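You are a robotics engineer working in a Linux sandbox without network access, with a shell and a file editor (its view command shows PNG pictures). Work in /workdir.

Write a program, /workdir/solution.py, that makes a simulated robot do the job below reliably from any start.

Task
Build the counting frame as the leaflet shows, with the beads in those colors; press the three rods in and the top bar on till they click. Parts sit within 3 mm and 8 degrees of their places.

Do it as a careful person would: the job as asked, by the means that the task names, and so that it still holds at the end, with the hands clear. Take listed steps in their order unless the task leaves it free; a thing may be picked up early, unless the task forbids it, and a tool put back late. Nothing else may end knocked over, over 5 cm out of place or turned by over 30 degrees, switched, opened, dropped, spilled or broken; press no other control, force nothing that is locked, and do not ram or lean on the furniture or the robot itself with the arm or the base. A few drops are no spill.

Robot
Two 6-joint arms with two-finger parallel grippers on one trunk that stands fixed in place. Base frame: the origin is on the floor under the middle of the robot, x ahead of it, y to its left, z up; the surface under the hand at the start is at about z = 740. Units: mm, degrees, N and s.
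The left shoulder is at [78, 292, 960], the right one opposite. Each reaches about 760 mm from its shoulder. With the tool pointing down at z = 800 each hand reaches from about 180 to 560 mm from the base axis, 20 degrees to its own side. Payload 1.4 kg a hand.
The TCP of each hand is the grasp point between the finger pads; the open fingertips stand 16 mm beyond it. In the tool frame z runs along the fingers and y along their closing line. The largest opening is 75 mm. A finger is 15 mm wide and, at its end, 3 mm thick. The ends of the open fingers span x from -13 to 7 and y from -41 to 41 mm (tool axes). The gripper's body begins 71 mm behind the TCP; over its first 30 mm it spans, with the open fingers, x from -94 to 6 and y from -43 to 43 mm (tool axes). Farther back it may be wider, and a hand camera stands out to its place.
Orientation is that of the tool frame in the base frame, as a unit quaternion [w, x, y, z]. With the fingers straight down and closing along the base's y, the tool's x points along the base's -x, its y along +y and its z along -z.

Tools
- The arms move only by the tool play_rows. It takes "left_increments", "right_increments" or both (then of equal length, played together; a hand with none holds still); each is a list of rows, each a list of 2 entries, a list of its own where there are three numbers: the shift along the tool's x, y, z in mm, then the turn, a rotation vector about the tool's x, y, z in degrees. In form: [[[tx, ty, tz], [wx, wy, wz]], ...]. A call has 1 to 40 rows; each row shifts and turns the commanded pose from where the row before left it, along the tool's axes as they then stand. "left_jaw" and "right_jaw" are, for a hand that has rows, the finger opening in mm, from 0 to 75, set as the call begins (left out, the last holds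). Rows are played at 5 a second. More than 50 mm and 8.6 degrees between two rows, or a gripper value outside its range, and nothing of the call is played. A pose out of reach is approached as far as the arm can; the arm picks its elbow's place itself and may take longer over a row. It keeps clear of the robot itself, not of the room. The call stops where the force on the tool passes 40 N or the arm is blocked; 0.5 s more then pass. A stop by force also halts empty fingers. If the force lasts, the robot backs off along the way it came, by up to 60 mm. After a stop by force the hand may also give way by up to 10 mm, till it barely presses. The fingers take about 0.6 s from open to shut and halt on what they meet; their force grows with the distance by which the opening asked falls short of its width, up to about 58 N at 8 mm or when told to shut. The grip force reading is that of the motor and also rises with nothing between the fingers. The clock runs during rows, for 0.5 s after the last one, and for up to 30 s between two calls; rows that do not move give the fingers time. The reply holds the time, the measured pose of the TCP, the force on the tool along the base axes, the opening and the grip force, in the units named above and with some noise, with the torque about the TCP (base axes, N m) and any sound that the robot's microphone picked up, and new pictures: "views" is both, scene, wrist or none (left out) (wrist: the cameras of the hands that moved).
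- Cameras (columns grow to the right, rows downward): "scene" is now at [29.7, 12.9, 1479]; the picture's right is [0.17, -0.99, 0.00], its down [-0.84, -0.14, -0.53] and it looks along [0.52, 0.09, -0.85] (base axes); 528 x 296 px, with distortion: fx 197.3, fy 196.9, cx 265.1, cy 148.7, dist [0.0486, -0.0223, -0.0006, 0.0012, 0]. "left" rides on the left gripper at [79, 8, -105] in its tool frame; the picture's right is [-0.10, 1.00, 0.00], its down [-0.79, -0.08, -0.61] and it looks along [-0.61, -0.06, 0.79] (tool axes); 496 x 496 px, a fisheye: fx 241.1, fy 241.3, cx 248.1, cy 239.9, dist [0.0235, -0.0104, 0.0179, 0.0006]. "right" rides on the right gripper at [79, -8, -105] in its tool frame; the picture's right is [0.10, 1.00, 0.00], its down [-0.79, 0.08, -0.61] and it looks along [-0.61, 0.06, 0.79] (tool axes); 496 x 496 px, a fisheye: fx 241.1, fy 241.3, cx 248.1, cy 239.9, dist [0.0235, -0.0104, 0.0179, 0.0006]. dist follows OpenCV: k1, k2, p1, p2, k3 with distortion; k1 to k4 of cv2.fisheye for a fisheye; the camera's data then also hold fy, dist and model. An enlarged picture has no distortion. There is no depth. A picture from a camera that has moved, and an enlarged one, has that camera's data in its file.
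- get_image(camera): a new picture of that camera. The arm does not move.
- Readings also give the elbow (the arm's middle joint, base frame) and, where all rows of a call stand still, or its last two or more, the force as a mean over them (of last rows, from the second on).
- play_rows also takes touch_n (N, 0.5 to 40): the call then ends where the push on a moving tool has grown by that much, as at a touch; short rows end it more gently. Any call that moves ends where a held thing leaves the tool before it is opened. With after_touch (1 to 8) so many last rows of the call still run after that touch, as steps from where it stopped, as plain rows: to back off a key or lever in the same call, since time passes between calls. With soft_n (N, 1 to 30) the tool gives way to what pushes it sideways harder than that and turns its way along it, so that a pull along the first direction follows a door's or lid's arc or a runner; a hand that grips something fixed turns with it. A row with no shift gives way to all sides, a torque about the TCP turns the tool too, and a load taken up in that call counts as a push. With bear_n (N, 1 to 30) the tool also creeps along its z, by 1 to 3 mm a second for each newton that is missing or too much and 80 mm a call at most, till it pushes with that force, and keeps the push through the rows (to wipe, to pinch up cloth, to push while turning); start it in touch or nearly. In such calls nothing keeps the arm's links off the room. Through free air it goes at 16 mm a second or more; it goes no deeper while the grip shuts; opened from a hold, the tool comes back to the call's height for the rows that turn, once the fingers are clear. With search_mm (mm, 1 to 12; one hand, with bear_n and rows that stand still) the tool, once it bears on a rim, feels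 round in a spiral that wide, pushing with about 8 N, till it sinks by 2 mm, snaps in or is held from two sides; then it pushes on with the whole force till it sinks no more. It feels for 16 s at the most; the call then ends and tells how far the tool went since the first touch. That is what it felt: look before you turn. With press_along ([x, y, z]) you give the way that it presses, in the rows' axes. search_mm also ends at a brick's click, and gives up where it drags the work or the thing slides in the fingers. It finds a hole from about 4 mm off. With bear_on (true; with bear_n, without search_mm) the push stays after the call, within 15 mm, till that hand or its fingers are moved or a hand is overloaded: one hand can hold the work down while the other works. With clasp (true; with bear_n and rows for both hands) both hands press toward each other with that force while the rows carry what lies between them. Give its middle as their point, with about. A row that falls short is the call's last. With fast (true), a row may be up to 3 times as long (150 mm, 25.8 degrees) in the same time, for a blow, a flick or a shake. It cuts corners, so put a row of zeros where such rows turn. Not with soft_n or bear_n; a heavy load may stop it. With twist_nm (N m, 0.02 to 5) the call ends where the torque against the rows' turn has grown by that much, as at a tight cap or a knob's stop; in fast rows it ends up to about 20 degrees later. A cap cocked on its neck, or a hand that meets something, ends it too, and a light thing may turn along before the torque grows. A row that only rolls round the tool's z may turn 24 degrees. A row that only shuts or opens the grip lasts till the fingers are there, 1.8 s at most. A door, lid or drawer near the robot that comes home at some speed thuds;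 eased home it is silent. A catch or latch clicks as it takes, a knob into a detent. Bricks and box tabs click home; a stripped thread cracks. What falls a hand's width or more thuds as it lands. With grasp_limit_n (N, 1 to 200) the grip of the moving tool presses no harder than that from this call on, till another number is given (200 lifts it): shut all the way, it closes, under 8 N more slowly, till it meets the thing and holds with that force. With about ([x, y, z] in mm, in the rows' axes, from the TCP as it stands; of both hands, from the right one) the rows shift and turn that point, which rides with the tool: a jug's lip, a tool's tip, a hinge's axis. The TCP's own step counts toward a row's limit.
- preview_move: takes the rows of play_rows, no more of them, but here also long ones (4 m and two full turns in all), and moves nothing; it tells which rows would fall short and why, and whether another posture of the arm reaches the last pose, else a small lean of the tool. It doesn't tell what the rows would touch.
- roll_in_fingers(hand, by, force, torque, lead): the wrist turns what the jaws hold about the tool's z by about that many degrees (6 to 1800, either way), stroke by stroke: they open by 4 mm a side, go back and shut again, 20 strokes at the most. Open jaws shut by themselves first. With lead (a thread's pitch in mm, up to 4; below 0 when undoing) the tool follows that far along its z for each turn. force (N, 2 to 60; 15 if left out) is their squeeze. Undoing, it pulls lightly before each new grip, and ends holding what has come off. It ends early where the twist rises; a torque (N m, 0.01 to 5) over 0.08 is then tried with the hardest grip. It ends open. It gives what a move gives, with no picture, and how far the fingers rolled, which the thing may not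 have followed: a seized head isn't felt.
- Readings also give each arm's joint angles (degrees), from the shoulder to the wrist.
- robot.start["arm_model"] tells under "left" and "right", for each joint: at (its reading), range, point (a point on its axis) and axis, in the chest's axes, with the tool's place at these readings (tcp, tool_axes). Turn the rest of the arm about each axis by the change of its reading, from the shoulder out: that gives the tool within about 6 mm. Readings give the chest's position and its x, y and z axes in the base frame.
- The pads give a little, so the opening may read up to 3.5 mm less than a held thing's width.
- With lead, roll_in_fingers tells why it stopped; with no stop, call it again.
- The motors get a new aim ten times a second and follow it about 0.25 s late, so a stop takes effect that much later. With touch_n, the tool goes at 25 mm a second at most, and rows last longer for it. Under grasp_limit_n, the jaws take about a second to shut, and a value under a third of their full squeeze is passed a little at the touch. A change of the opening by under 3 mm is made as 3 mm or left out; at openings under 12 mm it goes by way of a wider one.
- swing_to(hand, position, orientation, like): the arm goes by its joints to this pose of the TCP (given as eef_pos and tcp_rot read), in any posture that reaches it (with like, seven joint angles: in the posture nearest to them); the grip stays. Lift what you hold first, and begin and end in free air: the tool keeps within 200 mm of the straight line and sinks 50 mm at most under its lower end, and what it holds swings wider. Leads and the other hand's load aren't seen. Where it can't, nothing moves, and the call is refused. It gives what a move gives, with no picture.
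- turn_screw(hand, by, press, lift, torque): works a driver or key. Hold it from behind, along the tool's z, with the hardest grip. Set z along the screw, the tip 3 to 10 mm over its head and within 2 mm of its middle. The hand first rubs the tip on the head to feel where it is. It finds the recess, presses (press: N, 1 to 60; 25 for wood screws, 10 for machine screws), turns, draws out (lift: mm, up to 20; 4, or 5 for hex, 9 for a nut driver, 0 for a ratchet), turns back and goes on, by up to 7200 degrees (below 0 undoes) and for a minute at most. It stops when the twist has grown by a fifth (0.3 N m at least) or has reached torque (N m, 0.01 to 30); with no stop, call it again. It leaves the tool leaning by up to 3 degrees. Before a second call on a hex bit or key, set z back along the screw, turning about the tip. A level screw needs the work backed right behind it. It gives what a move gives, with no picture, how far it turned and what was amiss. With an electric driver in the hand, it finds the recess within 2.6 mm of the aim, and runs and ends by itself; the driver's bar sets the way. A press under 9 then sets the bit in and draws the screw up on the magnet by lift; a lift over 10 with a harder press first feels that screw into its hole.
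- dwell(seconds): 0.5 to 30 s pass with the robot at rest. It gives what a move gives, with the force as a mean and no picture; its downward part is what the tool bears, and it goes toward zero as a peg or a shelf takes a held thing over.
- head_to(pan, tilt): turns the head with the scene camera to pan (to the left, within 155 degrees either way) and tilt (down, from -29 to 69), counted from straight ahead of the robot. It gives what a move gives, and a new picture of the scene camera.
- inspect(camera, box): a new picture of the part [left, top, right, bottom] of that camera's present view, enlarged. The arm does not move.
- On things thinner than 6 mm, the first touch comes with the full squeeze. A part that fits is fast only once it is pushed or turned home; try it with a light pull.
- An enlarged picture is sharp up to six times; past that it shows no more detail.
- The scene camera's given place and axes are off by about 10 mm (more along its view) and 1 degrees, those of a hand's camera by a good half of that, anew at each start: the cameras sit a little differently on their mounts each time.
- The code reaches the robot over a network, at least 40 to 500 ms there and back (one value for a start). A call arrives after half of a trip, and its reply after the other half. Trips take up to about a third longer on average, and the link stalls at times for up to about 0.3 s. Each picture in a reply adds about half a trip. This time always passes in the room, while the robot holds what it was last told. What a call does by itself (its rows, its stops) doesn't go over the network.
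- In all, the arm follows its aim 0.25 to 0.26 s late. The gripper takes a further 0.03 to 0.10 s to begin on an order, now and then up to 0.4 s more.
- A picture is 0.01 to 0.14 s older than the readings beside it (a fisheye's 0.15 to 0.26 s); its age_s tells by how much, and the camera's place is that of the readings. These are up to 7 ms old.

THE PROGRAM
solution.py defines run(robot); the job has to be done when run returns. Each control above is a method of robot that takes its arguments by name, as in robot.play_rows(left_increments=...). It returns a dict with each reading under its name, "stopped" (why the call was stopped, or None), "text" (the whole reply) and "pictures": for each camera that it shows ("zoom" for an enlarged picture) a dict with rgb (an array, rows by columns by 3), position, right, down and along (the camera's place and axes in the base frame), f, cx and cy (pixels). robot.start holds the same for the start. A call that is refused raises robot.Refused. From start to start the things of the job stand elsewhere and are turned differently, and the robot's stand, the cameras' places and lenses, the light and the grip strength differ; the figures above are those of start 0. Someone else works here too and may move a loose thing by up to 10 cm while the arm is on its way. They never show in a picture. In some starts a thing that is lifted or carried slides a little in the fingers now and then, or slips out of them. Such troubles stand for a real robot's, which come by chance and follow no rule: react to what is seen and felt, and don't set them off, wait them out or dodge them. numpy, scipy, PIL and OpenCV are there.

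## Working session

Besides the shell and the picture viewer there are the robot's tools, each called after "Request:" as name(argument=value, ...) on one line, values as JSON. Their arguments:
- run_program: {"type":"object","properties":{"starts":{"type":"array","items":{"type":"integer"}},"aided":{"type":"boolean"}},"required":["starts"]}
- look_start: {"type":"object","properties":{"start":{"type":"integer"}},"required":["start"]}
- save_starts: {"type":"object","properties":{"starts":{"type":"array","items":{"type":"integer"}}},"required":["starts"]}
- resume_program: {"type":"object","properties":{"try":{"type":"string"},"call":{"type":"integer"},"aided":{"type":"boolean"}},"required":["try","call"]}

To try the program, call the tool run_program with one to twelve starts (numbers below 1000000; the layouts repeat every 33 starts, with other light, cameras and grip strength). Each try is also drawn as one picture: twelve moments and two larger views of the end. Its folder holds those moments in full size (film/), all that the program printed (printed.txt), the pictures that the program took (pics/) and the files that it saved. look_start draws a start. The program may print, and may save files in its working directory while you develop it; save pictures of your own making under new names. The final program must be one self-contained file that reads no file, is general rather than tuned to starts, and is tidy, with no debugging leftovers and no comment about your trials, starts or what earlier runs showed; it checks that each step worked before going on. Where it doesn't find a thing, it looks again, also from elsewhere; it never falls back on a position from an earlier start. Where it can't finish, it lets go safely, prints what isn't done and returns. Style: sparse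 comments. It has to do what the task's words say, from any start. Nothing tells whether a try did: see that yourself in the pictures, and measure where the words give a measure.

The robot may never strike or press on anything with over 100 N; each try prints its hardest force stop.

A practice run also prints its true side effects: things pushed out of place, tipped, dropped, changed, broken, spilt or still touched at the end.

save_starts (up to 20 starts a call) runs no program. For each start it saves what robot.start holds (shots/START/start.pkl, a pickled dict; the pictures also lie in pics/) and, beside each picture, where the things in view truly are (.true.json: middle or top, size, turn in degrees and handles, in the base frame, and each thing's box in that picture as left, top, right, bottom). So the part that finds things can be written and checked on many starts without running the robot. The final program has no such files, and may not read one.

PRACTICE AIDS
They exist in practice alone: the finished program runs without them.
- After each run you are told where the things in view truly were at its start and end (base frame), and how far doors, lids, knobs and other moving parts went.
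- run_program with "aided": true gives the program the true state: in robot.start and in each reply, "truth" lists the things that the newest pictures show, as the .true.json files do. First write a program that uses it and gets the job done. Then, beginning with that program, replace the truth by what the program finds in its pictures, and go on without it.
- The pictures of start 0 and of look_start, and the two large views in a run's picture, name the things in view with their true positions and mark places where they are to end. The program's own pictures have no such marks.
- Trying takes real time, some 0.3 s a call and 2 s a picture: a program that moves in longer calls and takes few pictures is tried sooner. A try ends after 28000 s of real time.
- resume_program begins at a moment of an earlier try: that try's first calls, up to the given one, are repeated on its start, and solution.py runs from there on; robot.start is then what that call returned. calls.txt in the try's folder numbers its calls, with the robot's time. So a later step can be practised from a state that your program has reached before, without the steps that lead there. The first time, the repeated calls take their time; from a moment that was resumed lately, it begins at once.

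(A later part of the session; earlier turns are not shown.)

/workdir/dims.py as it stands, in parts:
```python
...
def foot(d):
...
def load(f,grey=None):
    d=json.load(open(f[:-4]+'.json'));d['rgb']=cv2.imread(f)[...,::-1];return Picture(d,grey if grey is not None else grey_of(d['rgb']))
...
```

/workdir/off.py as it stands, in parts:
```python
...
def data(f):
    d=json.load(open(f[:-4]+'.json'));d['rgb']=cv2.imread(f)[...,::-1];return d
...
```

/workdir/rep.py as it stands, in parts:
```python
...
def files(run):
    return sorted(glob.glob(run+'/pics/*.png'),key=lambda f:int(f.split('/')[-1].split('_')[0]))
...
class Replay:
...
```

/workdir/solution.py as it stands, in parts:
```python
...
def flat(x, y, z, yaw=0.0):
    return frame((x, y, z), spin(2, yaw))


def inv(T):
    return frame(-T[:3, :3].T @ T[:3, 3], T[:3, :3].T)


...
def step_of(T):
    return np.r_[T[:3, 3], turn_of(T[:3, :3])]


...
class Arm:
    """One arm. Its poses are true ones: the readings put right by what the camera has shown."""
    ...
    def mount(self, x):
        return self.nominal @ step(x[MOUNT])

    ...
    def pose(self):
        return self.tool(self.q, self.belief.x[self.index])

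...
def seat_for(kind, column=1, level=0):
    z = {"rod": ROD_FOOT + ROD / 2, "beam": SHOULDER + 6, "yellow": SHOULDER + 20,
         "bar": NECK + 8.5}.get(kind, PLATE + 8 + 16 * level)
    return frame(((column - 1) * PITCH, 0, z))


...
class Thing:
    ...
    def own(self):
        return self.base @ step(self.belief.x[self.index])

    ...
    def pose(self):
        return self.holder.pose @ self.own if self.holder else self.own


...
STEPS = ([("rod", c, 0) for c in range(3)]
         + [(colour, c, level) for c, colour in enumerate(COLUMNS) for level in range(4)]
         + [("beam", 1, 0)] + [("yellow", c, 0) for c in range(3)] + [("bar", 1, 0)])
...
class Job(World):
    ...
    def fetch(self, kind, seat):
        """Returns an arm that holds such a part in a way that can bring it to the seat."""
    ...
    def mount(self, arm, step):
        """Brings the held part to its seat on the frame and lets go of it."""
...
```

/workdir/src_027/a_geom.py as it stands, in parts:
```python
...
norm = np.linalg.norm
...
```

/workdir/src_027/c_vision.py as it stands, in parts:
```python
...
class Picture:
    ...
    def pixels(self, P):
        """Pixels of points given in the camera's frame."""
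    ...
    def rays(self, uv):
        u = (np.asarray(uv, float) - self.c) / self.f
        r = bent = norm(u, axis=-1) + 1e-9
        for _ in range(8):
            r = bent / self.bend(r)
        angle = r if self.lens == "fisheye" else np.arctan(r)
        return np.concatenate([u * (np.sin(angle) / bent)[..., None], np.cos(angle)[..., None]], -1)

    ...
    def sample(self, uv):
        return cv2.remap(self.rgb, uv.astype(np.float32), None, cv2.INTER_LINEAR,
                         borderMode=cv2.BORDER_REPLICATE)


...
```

View /workdir/tmp/m.png

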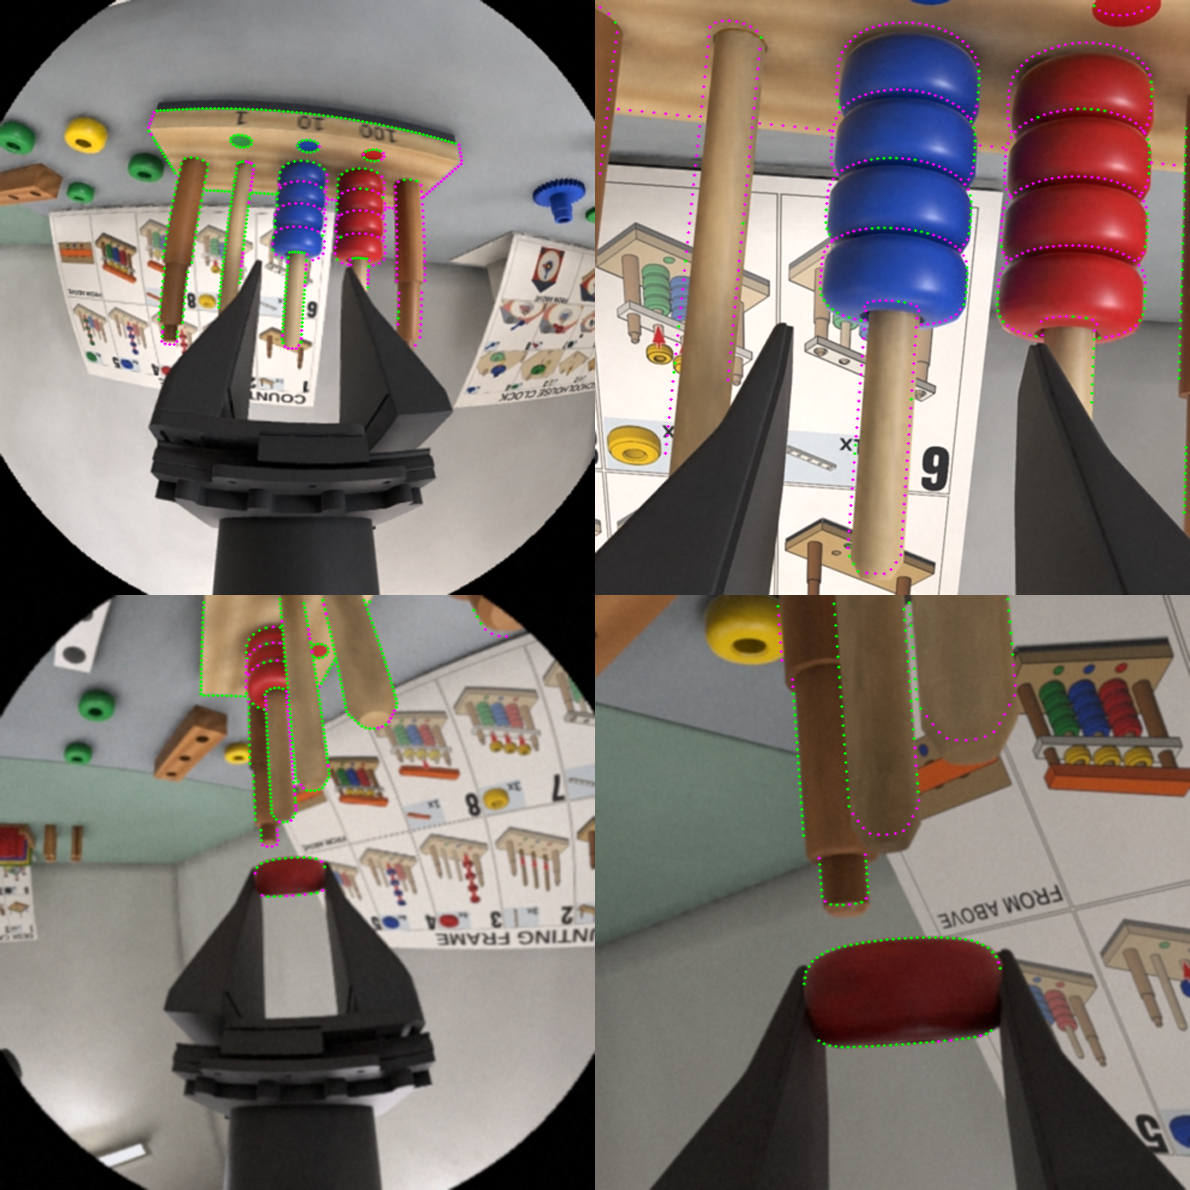

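```bash
cd /workdir && cat > an54.py <<'EOF'
exec(open('off.py').read())
import rep
for s in (36,42,46,50,33,35,40,52):
    run=f'runs/027_start{s}';fs=rep.files(run)[4:];L=[x for x in pickle.load(open(run+'/log.pkl','rb'))]
    out=[];k=0
    for i,(n,a,r) in enumerate(L):
        if n not in('get_image','inspect'): continue
        k+=1
        if n=='inspect' and a['camera']!='scene':
            da,db=data(fs[k-2]),data(fs[k-1]);A,B=Picture(da,128),Picture(db,128)
            uv=np.moveaxis(np.indices(B.rgb.shape[:2])[::-1],0,-1)
            W=A.sample(A.pixels(B.rays(uv))).mean(2);Z=cv2.GaussianBlur(B.rgb.mean(2),(0,0),2)
            win=cv2.createHanningWindow((W.shape[1],250),cv2.CV_32F)
            M=np.eye(2,3,dtype=np.float32)
            try: cv2.findTransformECC(W[:250],Z[:250],M,cv2.MOTION_TRANSLATION)
            except cv2.error: continue
            out.append((k,*M[:,2],norm((A.read-B.read)[:3,3]),da.get('age_s',0),L[i-1][2].get('t',0)-L[i-2][2]['t'],len(list(L[i-2][1].values())[0])))
    o=np.array(out);m=norm(o[:,1:3]-np.median(o[:,1:3],0),axis=1)
    print(s,'median shift',np.median(o[:,1:3],0),'pctl',np.percentile(m,[50,90,100]),'read diff',np.percentile(o[:,3],[50,90,100]),'age',o[:,4].mean().round(2),'dt',np.median(o[:,5]).round(2))
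    print('   ',[tuple(x.round(1).tolist()) for x in o[np.argsort(-m)[:3]]])
EOF
python an54.py
```

```text
36 median shift [1.5 1.3] pctl [0.4 1.8 6.9] read diff [0.  0.1 0.2] age 0.22 dt -611.8
    [(103.0, 0.9, 8.2, 0.2, 0.2, -686.4, 18.0), (96.0, 4.8, 7.0, 0.1, 0.2, -630.6, 16.0), (84.0, 1.8, 6.4, 0.0, 0.2, -543.7, 18.0)]
42 median shift [1.5 1.3] pctl [0.4 1.3 8.5] read diff [0.  0.2 0.5] age 0.19 dt -468.2
    [(63.0, 2.4, 9.8, 0.3, 0.2, -366.9, 17.0), (98.0, 4.4, -0.1, 0.0, 0.2, -591.1, 24.0), (28.0, -1.4, 1.2, 0.0, 0.2, -130.8, 4.0)]
46 median shift [1.3 1.3] pctl [0.6 2.  3.1] read diff [0.  0.1 0.4] age 0.21 dt -432.2
    [(75.0, 1.5, 4.4, 0.4, 0.2, -440.1, 20.0), (44.0, 2.6, -1.1, 0.1, 0.2, -267.7, 28.0), (102.0, 1.6, 4.0, 0.1, 0.2, -616.5, 21.0)]
50 median shift [1.4 1.2] pctl [0.5 2.  3.3] read diff [0.  0.1 0.4] age 0.18 dt -454.45
    [(90.0, 3.6, -1.2, 0.0, 0.2, -585.3, 9.0), (107.0, 1.4, 3.4, 0.4, 0.2, -706.2, 18.0), (95.0, -0.6, 2.3, 0.2, 0.2, -625.0, 9.0)]
33 median shift [1.4 1.3] pctl [0.6 1.6 3. ] read diff [0.  0.2 1.8] age 0.22 dt -508.4
    [(94.0, 2.0, 4.2, 1.1, 0.2, -620.4, 3.0), (103.0, 1.0, -1.2, 0.0, 0.2, -666.8, 8.0), (101.0, 1.7, 3.4, 0.0, 0.2, -654.1, 3.0)]
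35 median shift [1.4 1.2] pctl [0.5 1.5 6.2] read diff [0.  0.3 0.5] age 0.2 dt -443.05
    [(18.0, 1.4, -5.1, 0.1, 0.2, -76.2, 5.0), (36.0, 4.7, -0.2, 0.0, 0.2, -219.7, 17.0), (95.0, 1.4, 4.0, 0.0, 0.2, -576.6, 18.0)]
40 median shift [1.3 1. ] pctl [0.4 1.9 5.7] read diff [0.  0.1 0.5] age 0.17 dt -453.6
    [(20.0, 0.6, -4.6, 0.1, 0.2, -82.7, 2.0), (87.0, -3.0, 4.4, 0.1, 0.2, -563.0, 25.0), (89.0, 1.9, 5.4, 0.1, 0.2, -577.8, 19.0)]
52 median shift [1.4 1.2] pctl [0.4 1.  3.1] read diff [0.  0.1 0.8] age 0.18 dt -531.3
    [(65.0, -1.2, 2.9, 0.8, 0.2, -442.4, 15.0), (79.0, -0.1, 1.3, 0.1, 0.2, -546.8, 9.0), (84.0, 2.4, 0.9, 0.0, 0.2, -578.4, 8.0)]
```

```bash
cd /workdir && python - <<'EOF'
import json,glob,cv2
for f in sorted(glob.glob('runs/027_start36/pics/*.json'))[4:8]+sorted(glob.glob('runs/027_start36/pics/*.json'))[50:54]:
    d=json.load(open(f));print(f[-14:],cv2.imread(f[:-5]+'.png').shape,{k:d[k] for k in ('f','cx','cy','age_s') if k in d})
EOF
cat > an55.py <<'EOF'
# believed offset of the bar/beam/bead from its seat once it is on (zero force)
import sys
sys.argv,A=sys.argv[:1],sys.argv[1:]
import rep,pickle,glob
run_='runs/'+A[0];exec(open(run_+'/solution.py').read())
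np.set_printoptions(precision=1,suppress=True)
def note(*a): pass
R=rep.Replay(run_)
f=sorted(glob.glob(run_+'/st/*_fetch.pkl'))[-1];job=pickle.load(open(f,'rb'))[0];n=int(f.split('/')[-1][1:4])
k=0
for i,(nm,a,r) in enumerate(R.all):
    k+=nm in('get_image','inspect')
    if k==n: break
R.log=[0]*(i+1);R.n=n;job.robot=R;job.pics=[]
for a in job.arms: a.robot=R
p0=Arm.play;seat=seat_for('bar')
def play(self,rows,jaw=None):
    p0(self,rows,jaw)
    if self.held:
        d=step_of(inv(job.foot.pose@seat)@self.held.pose) if self.held.pose[:3,0]@job.foot.pose[:3,0]>0 else step_of(inv(job.foot.pose@seat@flat(0,0,0,180))@self.held.pose)
        s=np.sign(self.held.own[:3,0]@(-1,0,1))
        if norm(d[:2])<20: print(len(R.log)-1,'p',R.n,len(rows),d*(s,s,1,s,s,1),np.round(self.reply[self.name+'_force']))
        elif len(rows)<9: print(self.name,'tilt',round(np.degrees(np.arccos(-self.held.own[2,2]))),self.held.own[:3,3])
Arm.play=play
try: arm=job.fetch('bar',seat);job.mount(arm,STEPS[-1])
except rep.End: pass
EOF
for s in 46 39; do python an55.py 027_start$s; done
```

```text
005_scene.json (296, 528, 3) {'f': 196.0, 'cx': 265.1, 'cy': 148.7, 'age_s': 0.124}
/006_zoom.json (296, 528, 3) {'f': 748.1, 'cx': 610.6, 'cy': 264.4, 'age_s': 0.112}
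/007_zoom.json (296, 528, 3) {'f': 748.9, 'cx': 610.7, 'cy': -8.8, 'age_s': 0.103}
/008_zoom.json (296, 528, 3) {'f': 747.2, 'cx': 249.3, 'cy': 264.5, 'age_s': 0.104}
/199_zoom.json (496, 496, 3) {'f': 663.6, 'cx': 238.1, 'cy': 373.2, 'age_s': 0.218}
/210_left.json (496, 496, 3) {'f': 241.1, 'cx': 248.1, 'cy': 239.9, 'age_s': 0.222}
/211_zoom.json (496, 496, 3) {'f': 655.4, 'cx': 231.4, 'cy': 398.2, 'age_s': 0.233}
/213_left.json (496, 496, 3) {'f': 241.1, 'cx': 248.1, 'cy': 239.9, 'age_s': 0.237}
right tilt 20 [-0.2  0.  12.4]
450 p 127 16 [-3.6 -0.9 26.3  0.2  0.2 -0.2] [5. 2. 1.]
453 p 129 3 [-2.6 -0.4 18.3  0.1 -0.1 -0.2] [5. 2. 0.]
454 p 129 2 [-0.   0.8 20.9  0.  -0.1 -0. ] [-2. -2. -2.]
455 p 129 2 [ 0.4  0.1 18.4  0.  -0.1 -0. ] [-7. -2. -3.]
456 p 129 6 [ 0.8 -1.3 10.3 -0.7 -0.3 -0. ] [ 4.  1. 10.]
457 p 129 4 [ 0.6 -0.9 11.4 -0.5 -0.2 -0. ] [-2. -1.  3.]
458 p 129 4 [ 0.2  0.6 11.1  0.1  0.  -0. ] [-4. -2.  2.]
459 p 129 4 [-0.1 -2.8 11.2 -0.7  0.2  0.4] [-8. -2.  1.]
460 p 129 4 [ 0.5 -1.7 11.3 -0.4 -0.   0.3] [3. 1. 4.]
461 p 129 4 [-1.   2.  10.1  0.6  0.3 -0.3] [1. 1. 3.]
462 p 129 4 [ 0.6 -1.6 10.6 -0.3 -0.   0.2] [-8. -3.  2.]
463 p 129 5 [-0.2  0.1 -0.  -0.1  0.  -0.1] [4. 1. 6.]
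464 p 129 4 [-0.3  0.1 -0.6 -0.1  0.1 -0.2] [-2. -0.  8.]
465 p 129 4 [-0.7 -0.2 -1.3 -0.1  0.2 -0.2] [ 1. -0. 13.]
466 p 129 4 [-1.3 -0.1 -3.  -0.1  0.4 -0.3] [ 1. -0. 16.]
467 p 129 6 [-0.5  0.  -1.  -0.1  0.1 -0.2] [-1. -1.  4.]
468 p 129 3 [-0.5  0.  -1.7 -0.1  0.1 -0.2] [-1. -1.  1.]
right tilt 15 [-2.5  0.  10.8]
462 p 123 34 [ 0.  -1.8 24.7 -0.3 -0.2 -0.1] [1. 0. 2.]
465 p 125 3 [ 0.7 -1.6 16.4 -0.7 -0.1 -0.1] [-1. -1. -0.]
466 p 125 2 [ 0.3 -1.  14.9 -0.5 -0.5  0.1] [-1. -0. -2.]
467 p 125 2 [-0.1 -1.  16.1 -0.4 -0.4  0.1] [-1. -0. -1.]
468 p 125 2 [ 0.6  0.1 18.2 -0.1 -0.1 -0.1] [-1.  0. -2.]
469 p 125 6 [-1.   0.3  9.8  0.4  0.5 -0. ] [5. 1. 4.]
470 p 125 4 [ 0.3  0.5 11.  -0.1 -0.1 -0.1] [-0.  1.  1.]
471 p 125 4 [-1.2 -0.2 10.  -0.4  0.4  0.2] [ 2. -0.  2.]
472 p 125 4 [ 0.4  0.9  9.2 -0.2  0.1  0.1] [-7.  2.  0.]
473 p 125 4 [-0.5 -0.9  5.1 -1.1  0.2  0.1] [-1. -0. -0.]
474 p 125 3 [-0.9  0.5  0.9 -0.1  0.4  0.1] [3. 1. 0.]
475 p 125 4 [ 0.1  0.1 -1.   0.2  0.2  0.1] [-3.  1.  3.]
476 p 125 4 [ 0.7  0.1 -1.7  0.1 -0.1  0.1] [ 6.  2. 10.]
477 p 125 4 [ 0.9 -0.4 -2.8  0.1 -0.1  0.1] [ 4.  2. 13.]
478 p 125 4 [ 1.4 -0.1 -3.4 -0.1 -0.3  0. ] [ 2.  2. 15.]
479 p 125 6 [-0.7  0.6 -0.3  0.3  0.4  0. ] [8. 3. 0.]
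480 p 125 3 [-0.7  0.5  0.3  0.4  0.4  0.1] [ 3.  1. -0.]
```

```bash
cd /workdir && cat build.sh && wc -l src/*
```

```text
#!/bin/bash
# build.sh [extra files] -> solution.py ; build.sh final -> without #dbg lines
cd /workdir
if [ "$1" = final ]; then cat src/*.py | grep -v '#dbg$' > solution.py; else cat src/*.py "$@" > solution.py; fi
python -m py_compile solution.py
   136 src/a_geom.py
   300 src/c_vision.py
   136 src/d_models.py
   273 src/e_arm.py
   375 src/f_world.py
   381 src/g_plan.py
   570 src/h_job.py
  2171 total
```

```bash
cd /workdir && cat src/a_geom.py src/c_vision.py
```

```text
"""Builds the counting frame: rods, beads, middle beam, yellow beads, top bar."""
import functools
import itertools

import cv2
import numpy as np
from scipy.spatial import ConvexHull, cKDTree
from scipy.spatial.transform import Rotation

TABLE = 740.0
HANDS = ("left", "right")
SIDE = {"left": 1, "right": -1}
UP = np.array([0.0, 0.0, 1.0])
norm = np.linalg.norm


# ---------------------------------------------------------------- geometry

def spin(axis, degrees):
    c, s = np.cos(np.radians(degrees)), np.sin(np.radians(degrees))
    i, j = (axis + 1) % 3, (axis + 2) % 3
    R = np.eye(3)
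    R[i, i], R[i, j], R[j, i], R[j, j] = c, -s, s, c
    return R


def frame(p=(0, 0, 0), R=None):
    T = np.eye(4)
    T[:3, 3] = p
    if R is not None:
        T[:3, :3] = R
    return T


def flat(x, y, z, yaw=0.0):
    return frame((x, y, z), spin(2, yaw))


def inv(T):
    return frame(-T[:3, :3].T @ T[:3, 3], T[:3, :3].T)


def carry(T, P):
    return np.asarray(P, float) @ T[:3, :3].T + T[:3, 3]


def turn(degrees):
    return cv2.Rodrigues(np.radians(np.array(degrees, float)))[0]


def turn_of(R):
    return np.degrees(Rotation.from_matrix(R).as_rotvec())


def step(v):
    return frame(v[:3], turn(v[3:]))


def step_of(T):
    return np.r_[T[:3, 3], turn_of(T[:3, :3])]


def shifted(T, by):
    return frame(T[:3, 3] + by, T[:3, :3])


def raised(T, by):
    return shifted(T, UP * by)


def between(A, B, s):
    R = A[:3, :3] @ turn(s * turn_of(A[:3, :3].T @ B[:3, :3]))
    return frame((1 - s) * A[:3, 3] + s * B[:3, 3], R)


def yaw_of(T):
    return np.degrees(np.arctan2(T[1, 0], T[0, 0]))


def wrap(a, period=360.0):
    return (a + period / 2) % period - period / 2


def unit(v):
    return v / (norm(v, axis=-1, keepdims=True) + 1e-12)


def lean_of(T):
    return np.degrees(np.arccos(np.clip(T[2, 2], -1, 1)))


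def aligning(a, b):
    """The least rotation that takes direction a to direction b."""
    c = np.cross(a, b)
    return turn(unit(c) * np.degrees(np.arctan2(norm(c), a @ b)))


def circle(r, z, x=0.0, y=0.0, n=32):
    a = np.arange(n) * 2 * np.pi / n
    return np.c_[x + r * np.cos(a), y + r * np.sin(a), np.full(n, float(z))]


def lathe(profile, x=0.0, y=0.0, n=32):
    return np.vstack([circle(r, z, x, y, n) for r, z in profile])


def block(xs, ys, zs):
    return np.array(list(itertools.product(xs, ys, zs)), float)


def oblong(x, y, z):
    return np.array([[-x, -y, z], [x, -y, z], [x, y, z], [-x, y, z]], float)


class Solid:
    """A convex body, for hiding and for clearance."""

    def __init__(self, points):
        planes = np.unique(ConvexHull(points).equations.round(4), axis=0)
        self.points, self.normals, self.offsets = points, planes[:, :3], planes[:, 3]
        self.centre = (points.min(0) + points.max(0)) / 2
        self.radius = norm(points - self.centre, axis=1).max()

    def distance(self, P):
        return (P @ self.normals.T + self.offsets).max(-1)

    def hides(self, eye, P, margin):
        a = self.normals @ eye + self.offsets - margin
        d = (P - eye) @ self.normals.T
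        d[np.abs(d) < 1e-9] = 1e-9
        t = -a / d
        enter = np.maximum(np.where(d < 0, t, 0).max(1), 0)
        leave = np.minimum(np.where(d > 0, t, 1).min(1), 1 - 2.0 / norm(P - eye, axis=1))
        return enter < leave


# ---------------------------------------------------------------- pictures

# hue from, hue to, least and most saturation, least brightness (grey is 1)
COLOURS = {
    "red": (-14, 11, 0.42, 2, 0.09),
    "blue": (210, 255, 0.40, 2, 0.09),
    "green": (98, 155, 0.36, 2, 0.07),
    "yellow": (41, 64, 0.52, 2, 0.22),
    "orange": (11, 29, 0.48, 2, 0.25),
    "brown": (13, 32, 0.42, 2, 0.18),
    "brass": (28, 54, 0.66, 2, 0.20),
    "tan": (27, 62, 0.19, 0.64, 0.42),
    "warm": (22, 62, 0.17, 2, 0.08),
    "white": (0, 360, -1, 0.17, 0.85),
}


def ramp(x, width):
    return np.clip(0.5 + x / width, 0, 1)


def likeness(rgb, colour):
    hsv = cv2.cvtColor(rgb, cv2.COLOR_RGB2HSV)
    h, s, v = hsv[..., 0], hsv[..., 1], hsv[..., 2]
    if colour == "black":
        return ramp(0.55 - v, 0.2) * ramp(0.12 - s * v, 0.06)
    h0, h1, s0, s1, v0 = COLOURS[colour]
    hue = 1.0 if h1 - h0 >= 360 else ramp((h1 - h0) / 2 - np.abs(wrap(h - (h0 + h1) / 2)), 5)
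    return hue * ramp(s - s0, 0.12) * ramp(s1 - s, 0.1) * ramp(v - v0, min(v0, 0.15))


def grey_of(rgb):
    rgb = rgb.reshape(-1, 3).astype(np.float32)
    top = rgb.max(1)
    dull = (top > 70) & (top < 245) & (top - rgb.min(1) < 0.2 * top)
    return np.median(rgb[dull & (rgb[:, 1] < 0.527 * (rgb[:, 0] + rgb[:, 2]))], 0)


class Picture:
    def __init__(self, data, grey):
        self.rgb = cv2.GaussianBlur(data["rgb"].astype(np.float32), (0, 0), 0.7) / grey
        self.size = np.array(self.rgb.shape[1::-1])
        self.f = np.array([data["f"], data.get("fy", data["f"])])
        self.c = np.array([data["cx"], data["cy"]])
        self.lens, self.k = data.get("model"), data.get("dist")
        u, _, vt = np.linalg.svd(np.array([data["right"], data["down"], data["along"]]).T)
        self.read = frame(data["position"], u @ vt)
        self.pose = self.read

    def bend(self, r):
        k, r2 = self.k, r * r
        if self.lens == "fisheye":
            return 1 + r2 * (k[0] + r2 * (k[1] + r2 * (k[2] + r2 * k[3])))
        return 1 + r2 * (k[0] + r2 * k[1]) if self.lens else np.ones_like(r)

    def pixels(self, P):
        """Pixels of points given in the camera's frame."""
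        side = norm(P[..., :2], axis=-1) + 1e-9
        if self.lens == "fisheye":
            r = np.arctan2(side, P[..., 2])
        else:
            r = side / np.maximum(P[..., 2], 1e-3)
        return P[..., :2] * (r * self.bend(np.minimum(r, 1.5)) / side)[..., None] * self.f + self.c

    def rays(self, uv):
        u = (np.asarray(uv, float) - self.c) / self.f
        r = bent = norm(u, axis=-1) + 1e-9
        for _ in range(8):
            r = bent / self.bend(r)
        angle = r if self.lens == "fisheye" else np.arctan(r)
        return np.concatenate([u * (np.sin(angle) / bent)[..., None], np.cos(angle)[..., None]], -1)

    def project(self, P):
        return self.pixels(carry(inv(self.pose), P))

    def on_level(self, uv, z):
        d = self.rays(uv) @ self.pose[:3, :3].T
        return self.pose[:3, 3] + d * (z - self.pose[2, 3]) / np.minimum(d[..., 2:], -1e-3)

    def shows(self, uv, rim=3):
        inside = ((uv >= rim) & (uv < self.size - 1 - rim)).all(-1)
        return inside & (norm(uv - self.c, axis=-1) < 272) if self.lens == "fisheye" else inside

    def sample(self, uv):
        return cv2.remap(self.rgb, uv.astype(np.float32), None, cv2.INTER_LINEAR,
                         borderMode=cv2.BORDER_REPLICATE)


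class Edge:
    """The outline of a convex body or, given the way it faces, the rim of a flat patch or hole."""

    def __init__(self, points, colour, solid=0, facing=None, hole=False, heights=None, dense=1.0):
        self.points, self.colour, self.solid = points, colour, solid
        self.facing, self.hole, self.heights, self.dense = facing, hole, heights, dense
        self.centre = points.mean(0)

    def moved(self, T, solid):
        return Edge(carry(T, self.points), self.colour, self.solid + solid,
                    None if self.facing is None else T[:3, :3] @ self.facing, self.hole,
                    self.heights and tuple(np.add(self.heights, T[2, 3])), self.dense)

    def samples(self, eye, f):
        """Points along the edge, and points a little off the coloured side."""
        if self.facing is not None and unit(eye - self.centre) @ self.facing < (0.15 if self.hole else 0.04):
            return np.zeros((2, 0, 3))
        along = unit(self.centre - eye)
        across = aligning(UP, along)[:, :2]
        d = self.points - eye
        plane = (d @ across) / np.maximum(d @ along, 1.0)[:, None]
        ring = cv2.convexHull(plane.astype(np.float32) * 1000, returnPoints=False).ravel()
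        if len(ring) < 3:
            return np.zeros((2, 0, 3))
        a, b = d[ring], d[np.roll(ring, -1)]
        normals = unit(np.cross(a, b)) * (1 if self.hole else -1)
        normals *= np.sign(np.sum(np.cross(a, b) @ along))
        ends = np.cumsum(norm(unit(b) - unit(a), axis=1))
        n = int(np.clip(self.dense * ends[-1] * f / 5, 14, 90 * self.dense))
        at = (np.arange(n) + 0.5) / n * ends[-1]
        i = np.searchsorted(ends, at)
        begins = np.r_[0, ends[:-1]]
        s = ((at - begins[i]) / (ends[i] - begins[i]))[:, None]
        ra, rb = norm(a[i], axis=1)[:, None], norm(b[i], axis=1)[:, None]
        s = s * ra / (s * ra + (1 - s) * rb)
        P = eye + a[i] * (1 - s) + b[i] * s
        keep = np.ones(n, bool)
        if self.heights:
            keep = (P[:, 2] > self.heights[0]) & (P[:, 2] < self.heights[1])
        return np.array([P, P + normals[i] * 0.1])[:, keep]


def visible_edges(pic, model, T, screens):
    """Unhidden edge points of a model at T (camera frame), their pixels, normals and colours."""
    eye = inv(T)[:3, 3]
    parts = [e.samples(eye, pic.f[0]) for e in model.edges]
    P, Q = np.concatenate(parts, 1)
    index = np.repeat(np.arange(len(parts)), [p.shape[1] for p in parts])
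    C = carry(T, P)
    uv = pic.pixels(C)
    keep = pic.shows(uv) & (C[:, 2] > 15)
    own = np.array([e.solid for e in model.edges])[index]
    for i, solid in enumerate(model.solids):
        keep &= (own == i) | ~solid.hides(eye, P, 0.4)
    for solid, to_solid, margin in screens:
        if keep.any():
            keep[keep] = ~solid.hides(to_solid[:3, 3], carry(to_solid, C[keep]), margin)
    normal = unit(pic.pixels(carry(T, Q[keep])) - uv[keep])
    return P[keep], uv[keep], normal, np.array([e.colour for e in model.edges])[index[keep]]


def find_edges(pic, uv, normal, colours, reach, rim):
    """How far along each normal its edge lies (px), how well it shows, and whether it could."""
    pitch = max(0.5, reach.max() / 28)
    half, gap, deep = (max(1, round(px / pitch)) for px in (1.0, 2.0, max(rim, 2.0)))
    n = int(np.ceil(reach.max() / pitch)) + deep + 1
    t = np.arange(-n, n + 1) * pitch
    line = uv[:, None] + t[:, None] * normal[:, None]
    side = normal[:, None, ::-1] * [1, -1]
    rgb = (pic.sample(line - side) + pic.sample(line) + pic.sample(line + side)) / 3
    change = np.roll(rgb, half, 1) - np.roll(rgb, -half, 1)
    strength = norm(change, axis=2)
    score, blind = np.zeros_like(strength), rgb[:, n].max(1) < 0.12
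    for colour in set(colours):
        k = colours == colour
        like = likeness(rgb[k], colour)
        inner, outer = np.maximum(np.roll(like, gap, 1), 0.7 * np.roll(like, deep, 1)), np.roll(like, -gap, 1)
        blind[k] |= np.minimum(inner, outer)[:, n] > 0.5
        if colour in ("white", "black"):
            strength[k] = np.maximum(change[k].sum(2) * (0.6 if colour == "white" else -0.6), 0)
            outer = outer * 0.3
        if colour == "warm":
            tint = rgb[k] / (rgb[k].mean(2, keepdims=True) + 0.05)
            strength[k] = 2 * norm(np.roll(tint, half, 1) - np.roll(tint, -half, 1), axis=2)
        score[k] = strength[k] / (strength[k] + 0.25) * inner * (1 - 0.8 * outer)
    peak = (strength >= np.roll(strength, 1, 1)) & (strength > np.roll(strength, -1, 1))
    score *= peak & (np.abs(t) <= reach[:, None])
    best = (score * np.exp(-0.7 * (t / reach[:, None]) ** 2)).argmax(1).clip(1, 2 * n - 1)
    rows = np.arange(len(uv))
    a, b, c = (strength[rows, best + i] for i in (-1, 0, 1))
    offset = t[best] + pitch * np.clip(0.5 * (a - c) / np.minimum(a - 2 * b + c, -1e-6), -1, 1)
    return offset, np.clip((score[rows, best] - 0.04) / 0.3, 0, 1), blind


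class Fit:
    """A model's pose in the camera's frame, fitted to the edges in pictures from one place.

    The seventh unknown is how far all edges seem to lie outward, in pixels.
    """

    def __init__(self, pics, model, guess, cover, screens=(), reach=6.0):
        prior = np.pad(np.linalg.inv(cover), (0, 1))
        prior[6, 6] = 1 / model.blur**2
        self.pose, self.share, self.count = guess, 0.0, 0
        T = guess
        for mm in [reach * 0.6**i for i in range(8) if reach * 0.6**i > 1.2] + [1.2, 1.0]:
            found = list(filter(None, (self.measure(pic, model, T, screens, mm) for pic in pics)))
            if not found:
                return
            J, offset, weight, blind, scale = (np.concatenate(x) for x in zip(*found))
            drift, v = np.r_[step_of(inv(guess) @ T), 0], np.zeros(7)
            for width in (0.7, 0.45, 0.3, 0.2, 0.2):
                soft = np.maximum(scale * width, 0.45)
                w = weight / (1 + ((offset - J @ v) / soft) ** 2) ** 2 / (2 * soft) ** 2
                info = J.T @ (J * w[:, None])
                v = np.linalg.solve(info + prior, J.T @ (w * offset) - prior @ drift)
            T = T @ step(v[:6])
        hit = (weight > 0.15) & (np.abs(offset - J @ v) < np.maximum(0.9, 0.45 * scale))
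        self.pose, self.count = T, int(hit.sum())
        due, ways = np.where(blind & ~hit, 0.35, 1), np.abs(unit(J[:, :3])) > 0.1
        self.share = min(self.count / due.sum(), 0.2 + ((hit * 1.0 @ ways + 1) / (due @ ways + 1)).min())
        self.info = info[:6, :6] - np.outer(info[6, :6], info[6, :6]) / (info[6, 6] + prior[6, 6])
        self.pull = (self.info + prior[:6, :6]) @ step_of(inv(guess) @ T)

    @staticmethod
    def measure(pic, model, T, screens, mm):
        P, uv, normal, colours = visible_edges(pic, model, T, screens)
        if len(P) < 6:
            return None
        per_mm = pic.f[0] / norm(carry(T, P), axis=1)
        scale = np.maximum(mm * per_mm, 2.0)
        J = [((pic.pixels(carry(T @ step(e * 0.02), P)) - uv) * normal).sum(1) / 0.02
             for e in np.eye(6)]
        return np.transpose(J + [np.ones(len(P))]), *find_edges(pic, uv, normal, colours, scale, per_mm.mean()), scale

    def finding(self, floor):
        """W and r such that W times the step from the guess is r, with unit noise."""
        value, axes = np.linalg.eigh(self.info)
        value, axes = value[value > 1e-3], axes[:, value > 1e-3]
        noise = np.diag(max(1.0, self.count / 60) / value) + axes.T @ np.diag(np.square(floor)) @ axes
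        white = np.linalg.inv(np.linalg.cholesky(noise))
        return white @ axes.T, white @ (axes.T @ self.pull / value)


def shows_ferrule(pics, T):
    """Whether the lower end of a rod at T (camera frame) is of a deeper colour than its wood."""
    P = carry(T, block((-2, 2), (-2, 2), np.array([5, 8, 11, 25, 30, 35]) - ROD / 2))
    for pic in pics:
        if pic.shows(pic.pixels(P)).all():
            s = cv2.cvtColor(pic.sample(pic.pixels(P).reshape(4, 6, 2)), cv2.COLOR_RGB2HSV)[..., 1]
            return s[:, :3].mean() > s[:, 3:].mean() + 0.12
    return False


class TopView:
    """Pictures from one place, laid out on a level just over the table."""

    CORNER, CELL, SHAPE, LEVEL = np.array([150.0, -660.0]), 2.0, (350, 620), TABLE + 10

    def __init__(self, pics):
        P = self.place(np.moveaxis(np.indices(self.SHAPE), 0, -1))
        P = np.dstack([P, np.full(self.SHAPE, self.LEVEL)])
        self.pic, self.then, self.rgb = pics[0], pics[0].pose, np.zeros(P.shape, np.float32)
        for pic in pics:
            C = carry(inv(pic.pose), P)
            uv = pic.pixels(C)
            shown = pic.shows(uv, 1) & (C[..., 2] > 20)
            self.rgb[shown] = pic.sample(uv)[shown]

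    def place(self, cells):
        return self.CORNER + np.asarray(cells) * self.CELL

    def peaks(self, score, least, apart, most):
        score = score.copy()
        for _ in range(most):
            i, j = np.unravel_index(score.argmax(), score.shape)
            if score[i, j] < least:
                return
            yield i, j
            cv2.circle(score, (int(j), int(i)), int(apart), -1, -1)

    def at_height(self, xy, z):
        """Where a point of this view lies, by the camera's pose as it is now believed."""
        ray = self.pic.pose[:3, :3] @ carry(inv(self.then), (*xy, self.LEVEL))
        return (self.pic.pose[:3, 3] + ray * (z - self.pic.pose[2, 3]) / ray[2])[:2]

    def discs(self, colour, most=9):
        r = norm(np.indices((31, 31)) - 15, axis=0) * self.CELL
        inner, outer = (r > 7) & (r < 15), (r > 23) & (r < 28)
        kernel = inner / inner.sum() - 1.2 * outer / outer.sum()
        score = cv2.filter2D(likeness(self.rgb, colour), -1, kernel.astype(np.float32))
        return [flat(*self.at_height(self.place(cell), TABLE + 8), TABLE + 8)
                for cell in self.peaks(score, 0.35, 26 / self.CELL, most)]

    def oblongs(self, colour, length, width, top, most=6):
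        """Likely places (x, y and yaw) of a box of this colour and size."""
        like = likeness(self.rgb, colour)
        if colour == "white":
            like *= ramp(self.rgb.min(2) - 1.15, 0.3)
        like = cv2.resize(like, None, fx=0.5, fy=0.5, interpolation=cv2.INTER_AREA)
        u, v = (np.indices((67, 67)) - 33) * 2 * self.CELL
        scores, yaws = [], np.arange(0, 180, 4.0)
        for a in np.radians(yaws):
            out = np.maximum(np.abs(u * np.cos(a) + v * np.sin(a)) - length / 2,
                             np.abs(v * np.cos(a) - u * np.sin(a)) - width / 2)
            inner, outer = ramp(-out, 4), ramp(6 - np.abs(out - 12), 4)
            scores.append(cv2.filter2D(like, -1, (inner / inner.sum() - outer / outer.sum())))
        scores = np.array(scores)
        return [(*self.at_height(self.place((2 * i + 0.5, 2 * j + 0.5)), top), yaws[scores[:, i, j].argmax()])
                for i, j in self.peaks(scores.max(0), 0.25, 20 / self.CELL, most)]
```

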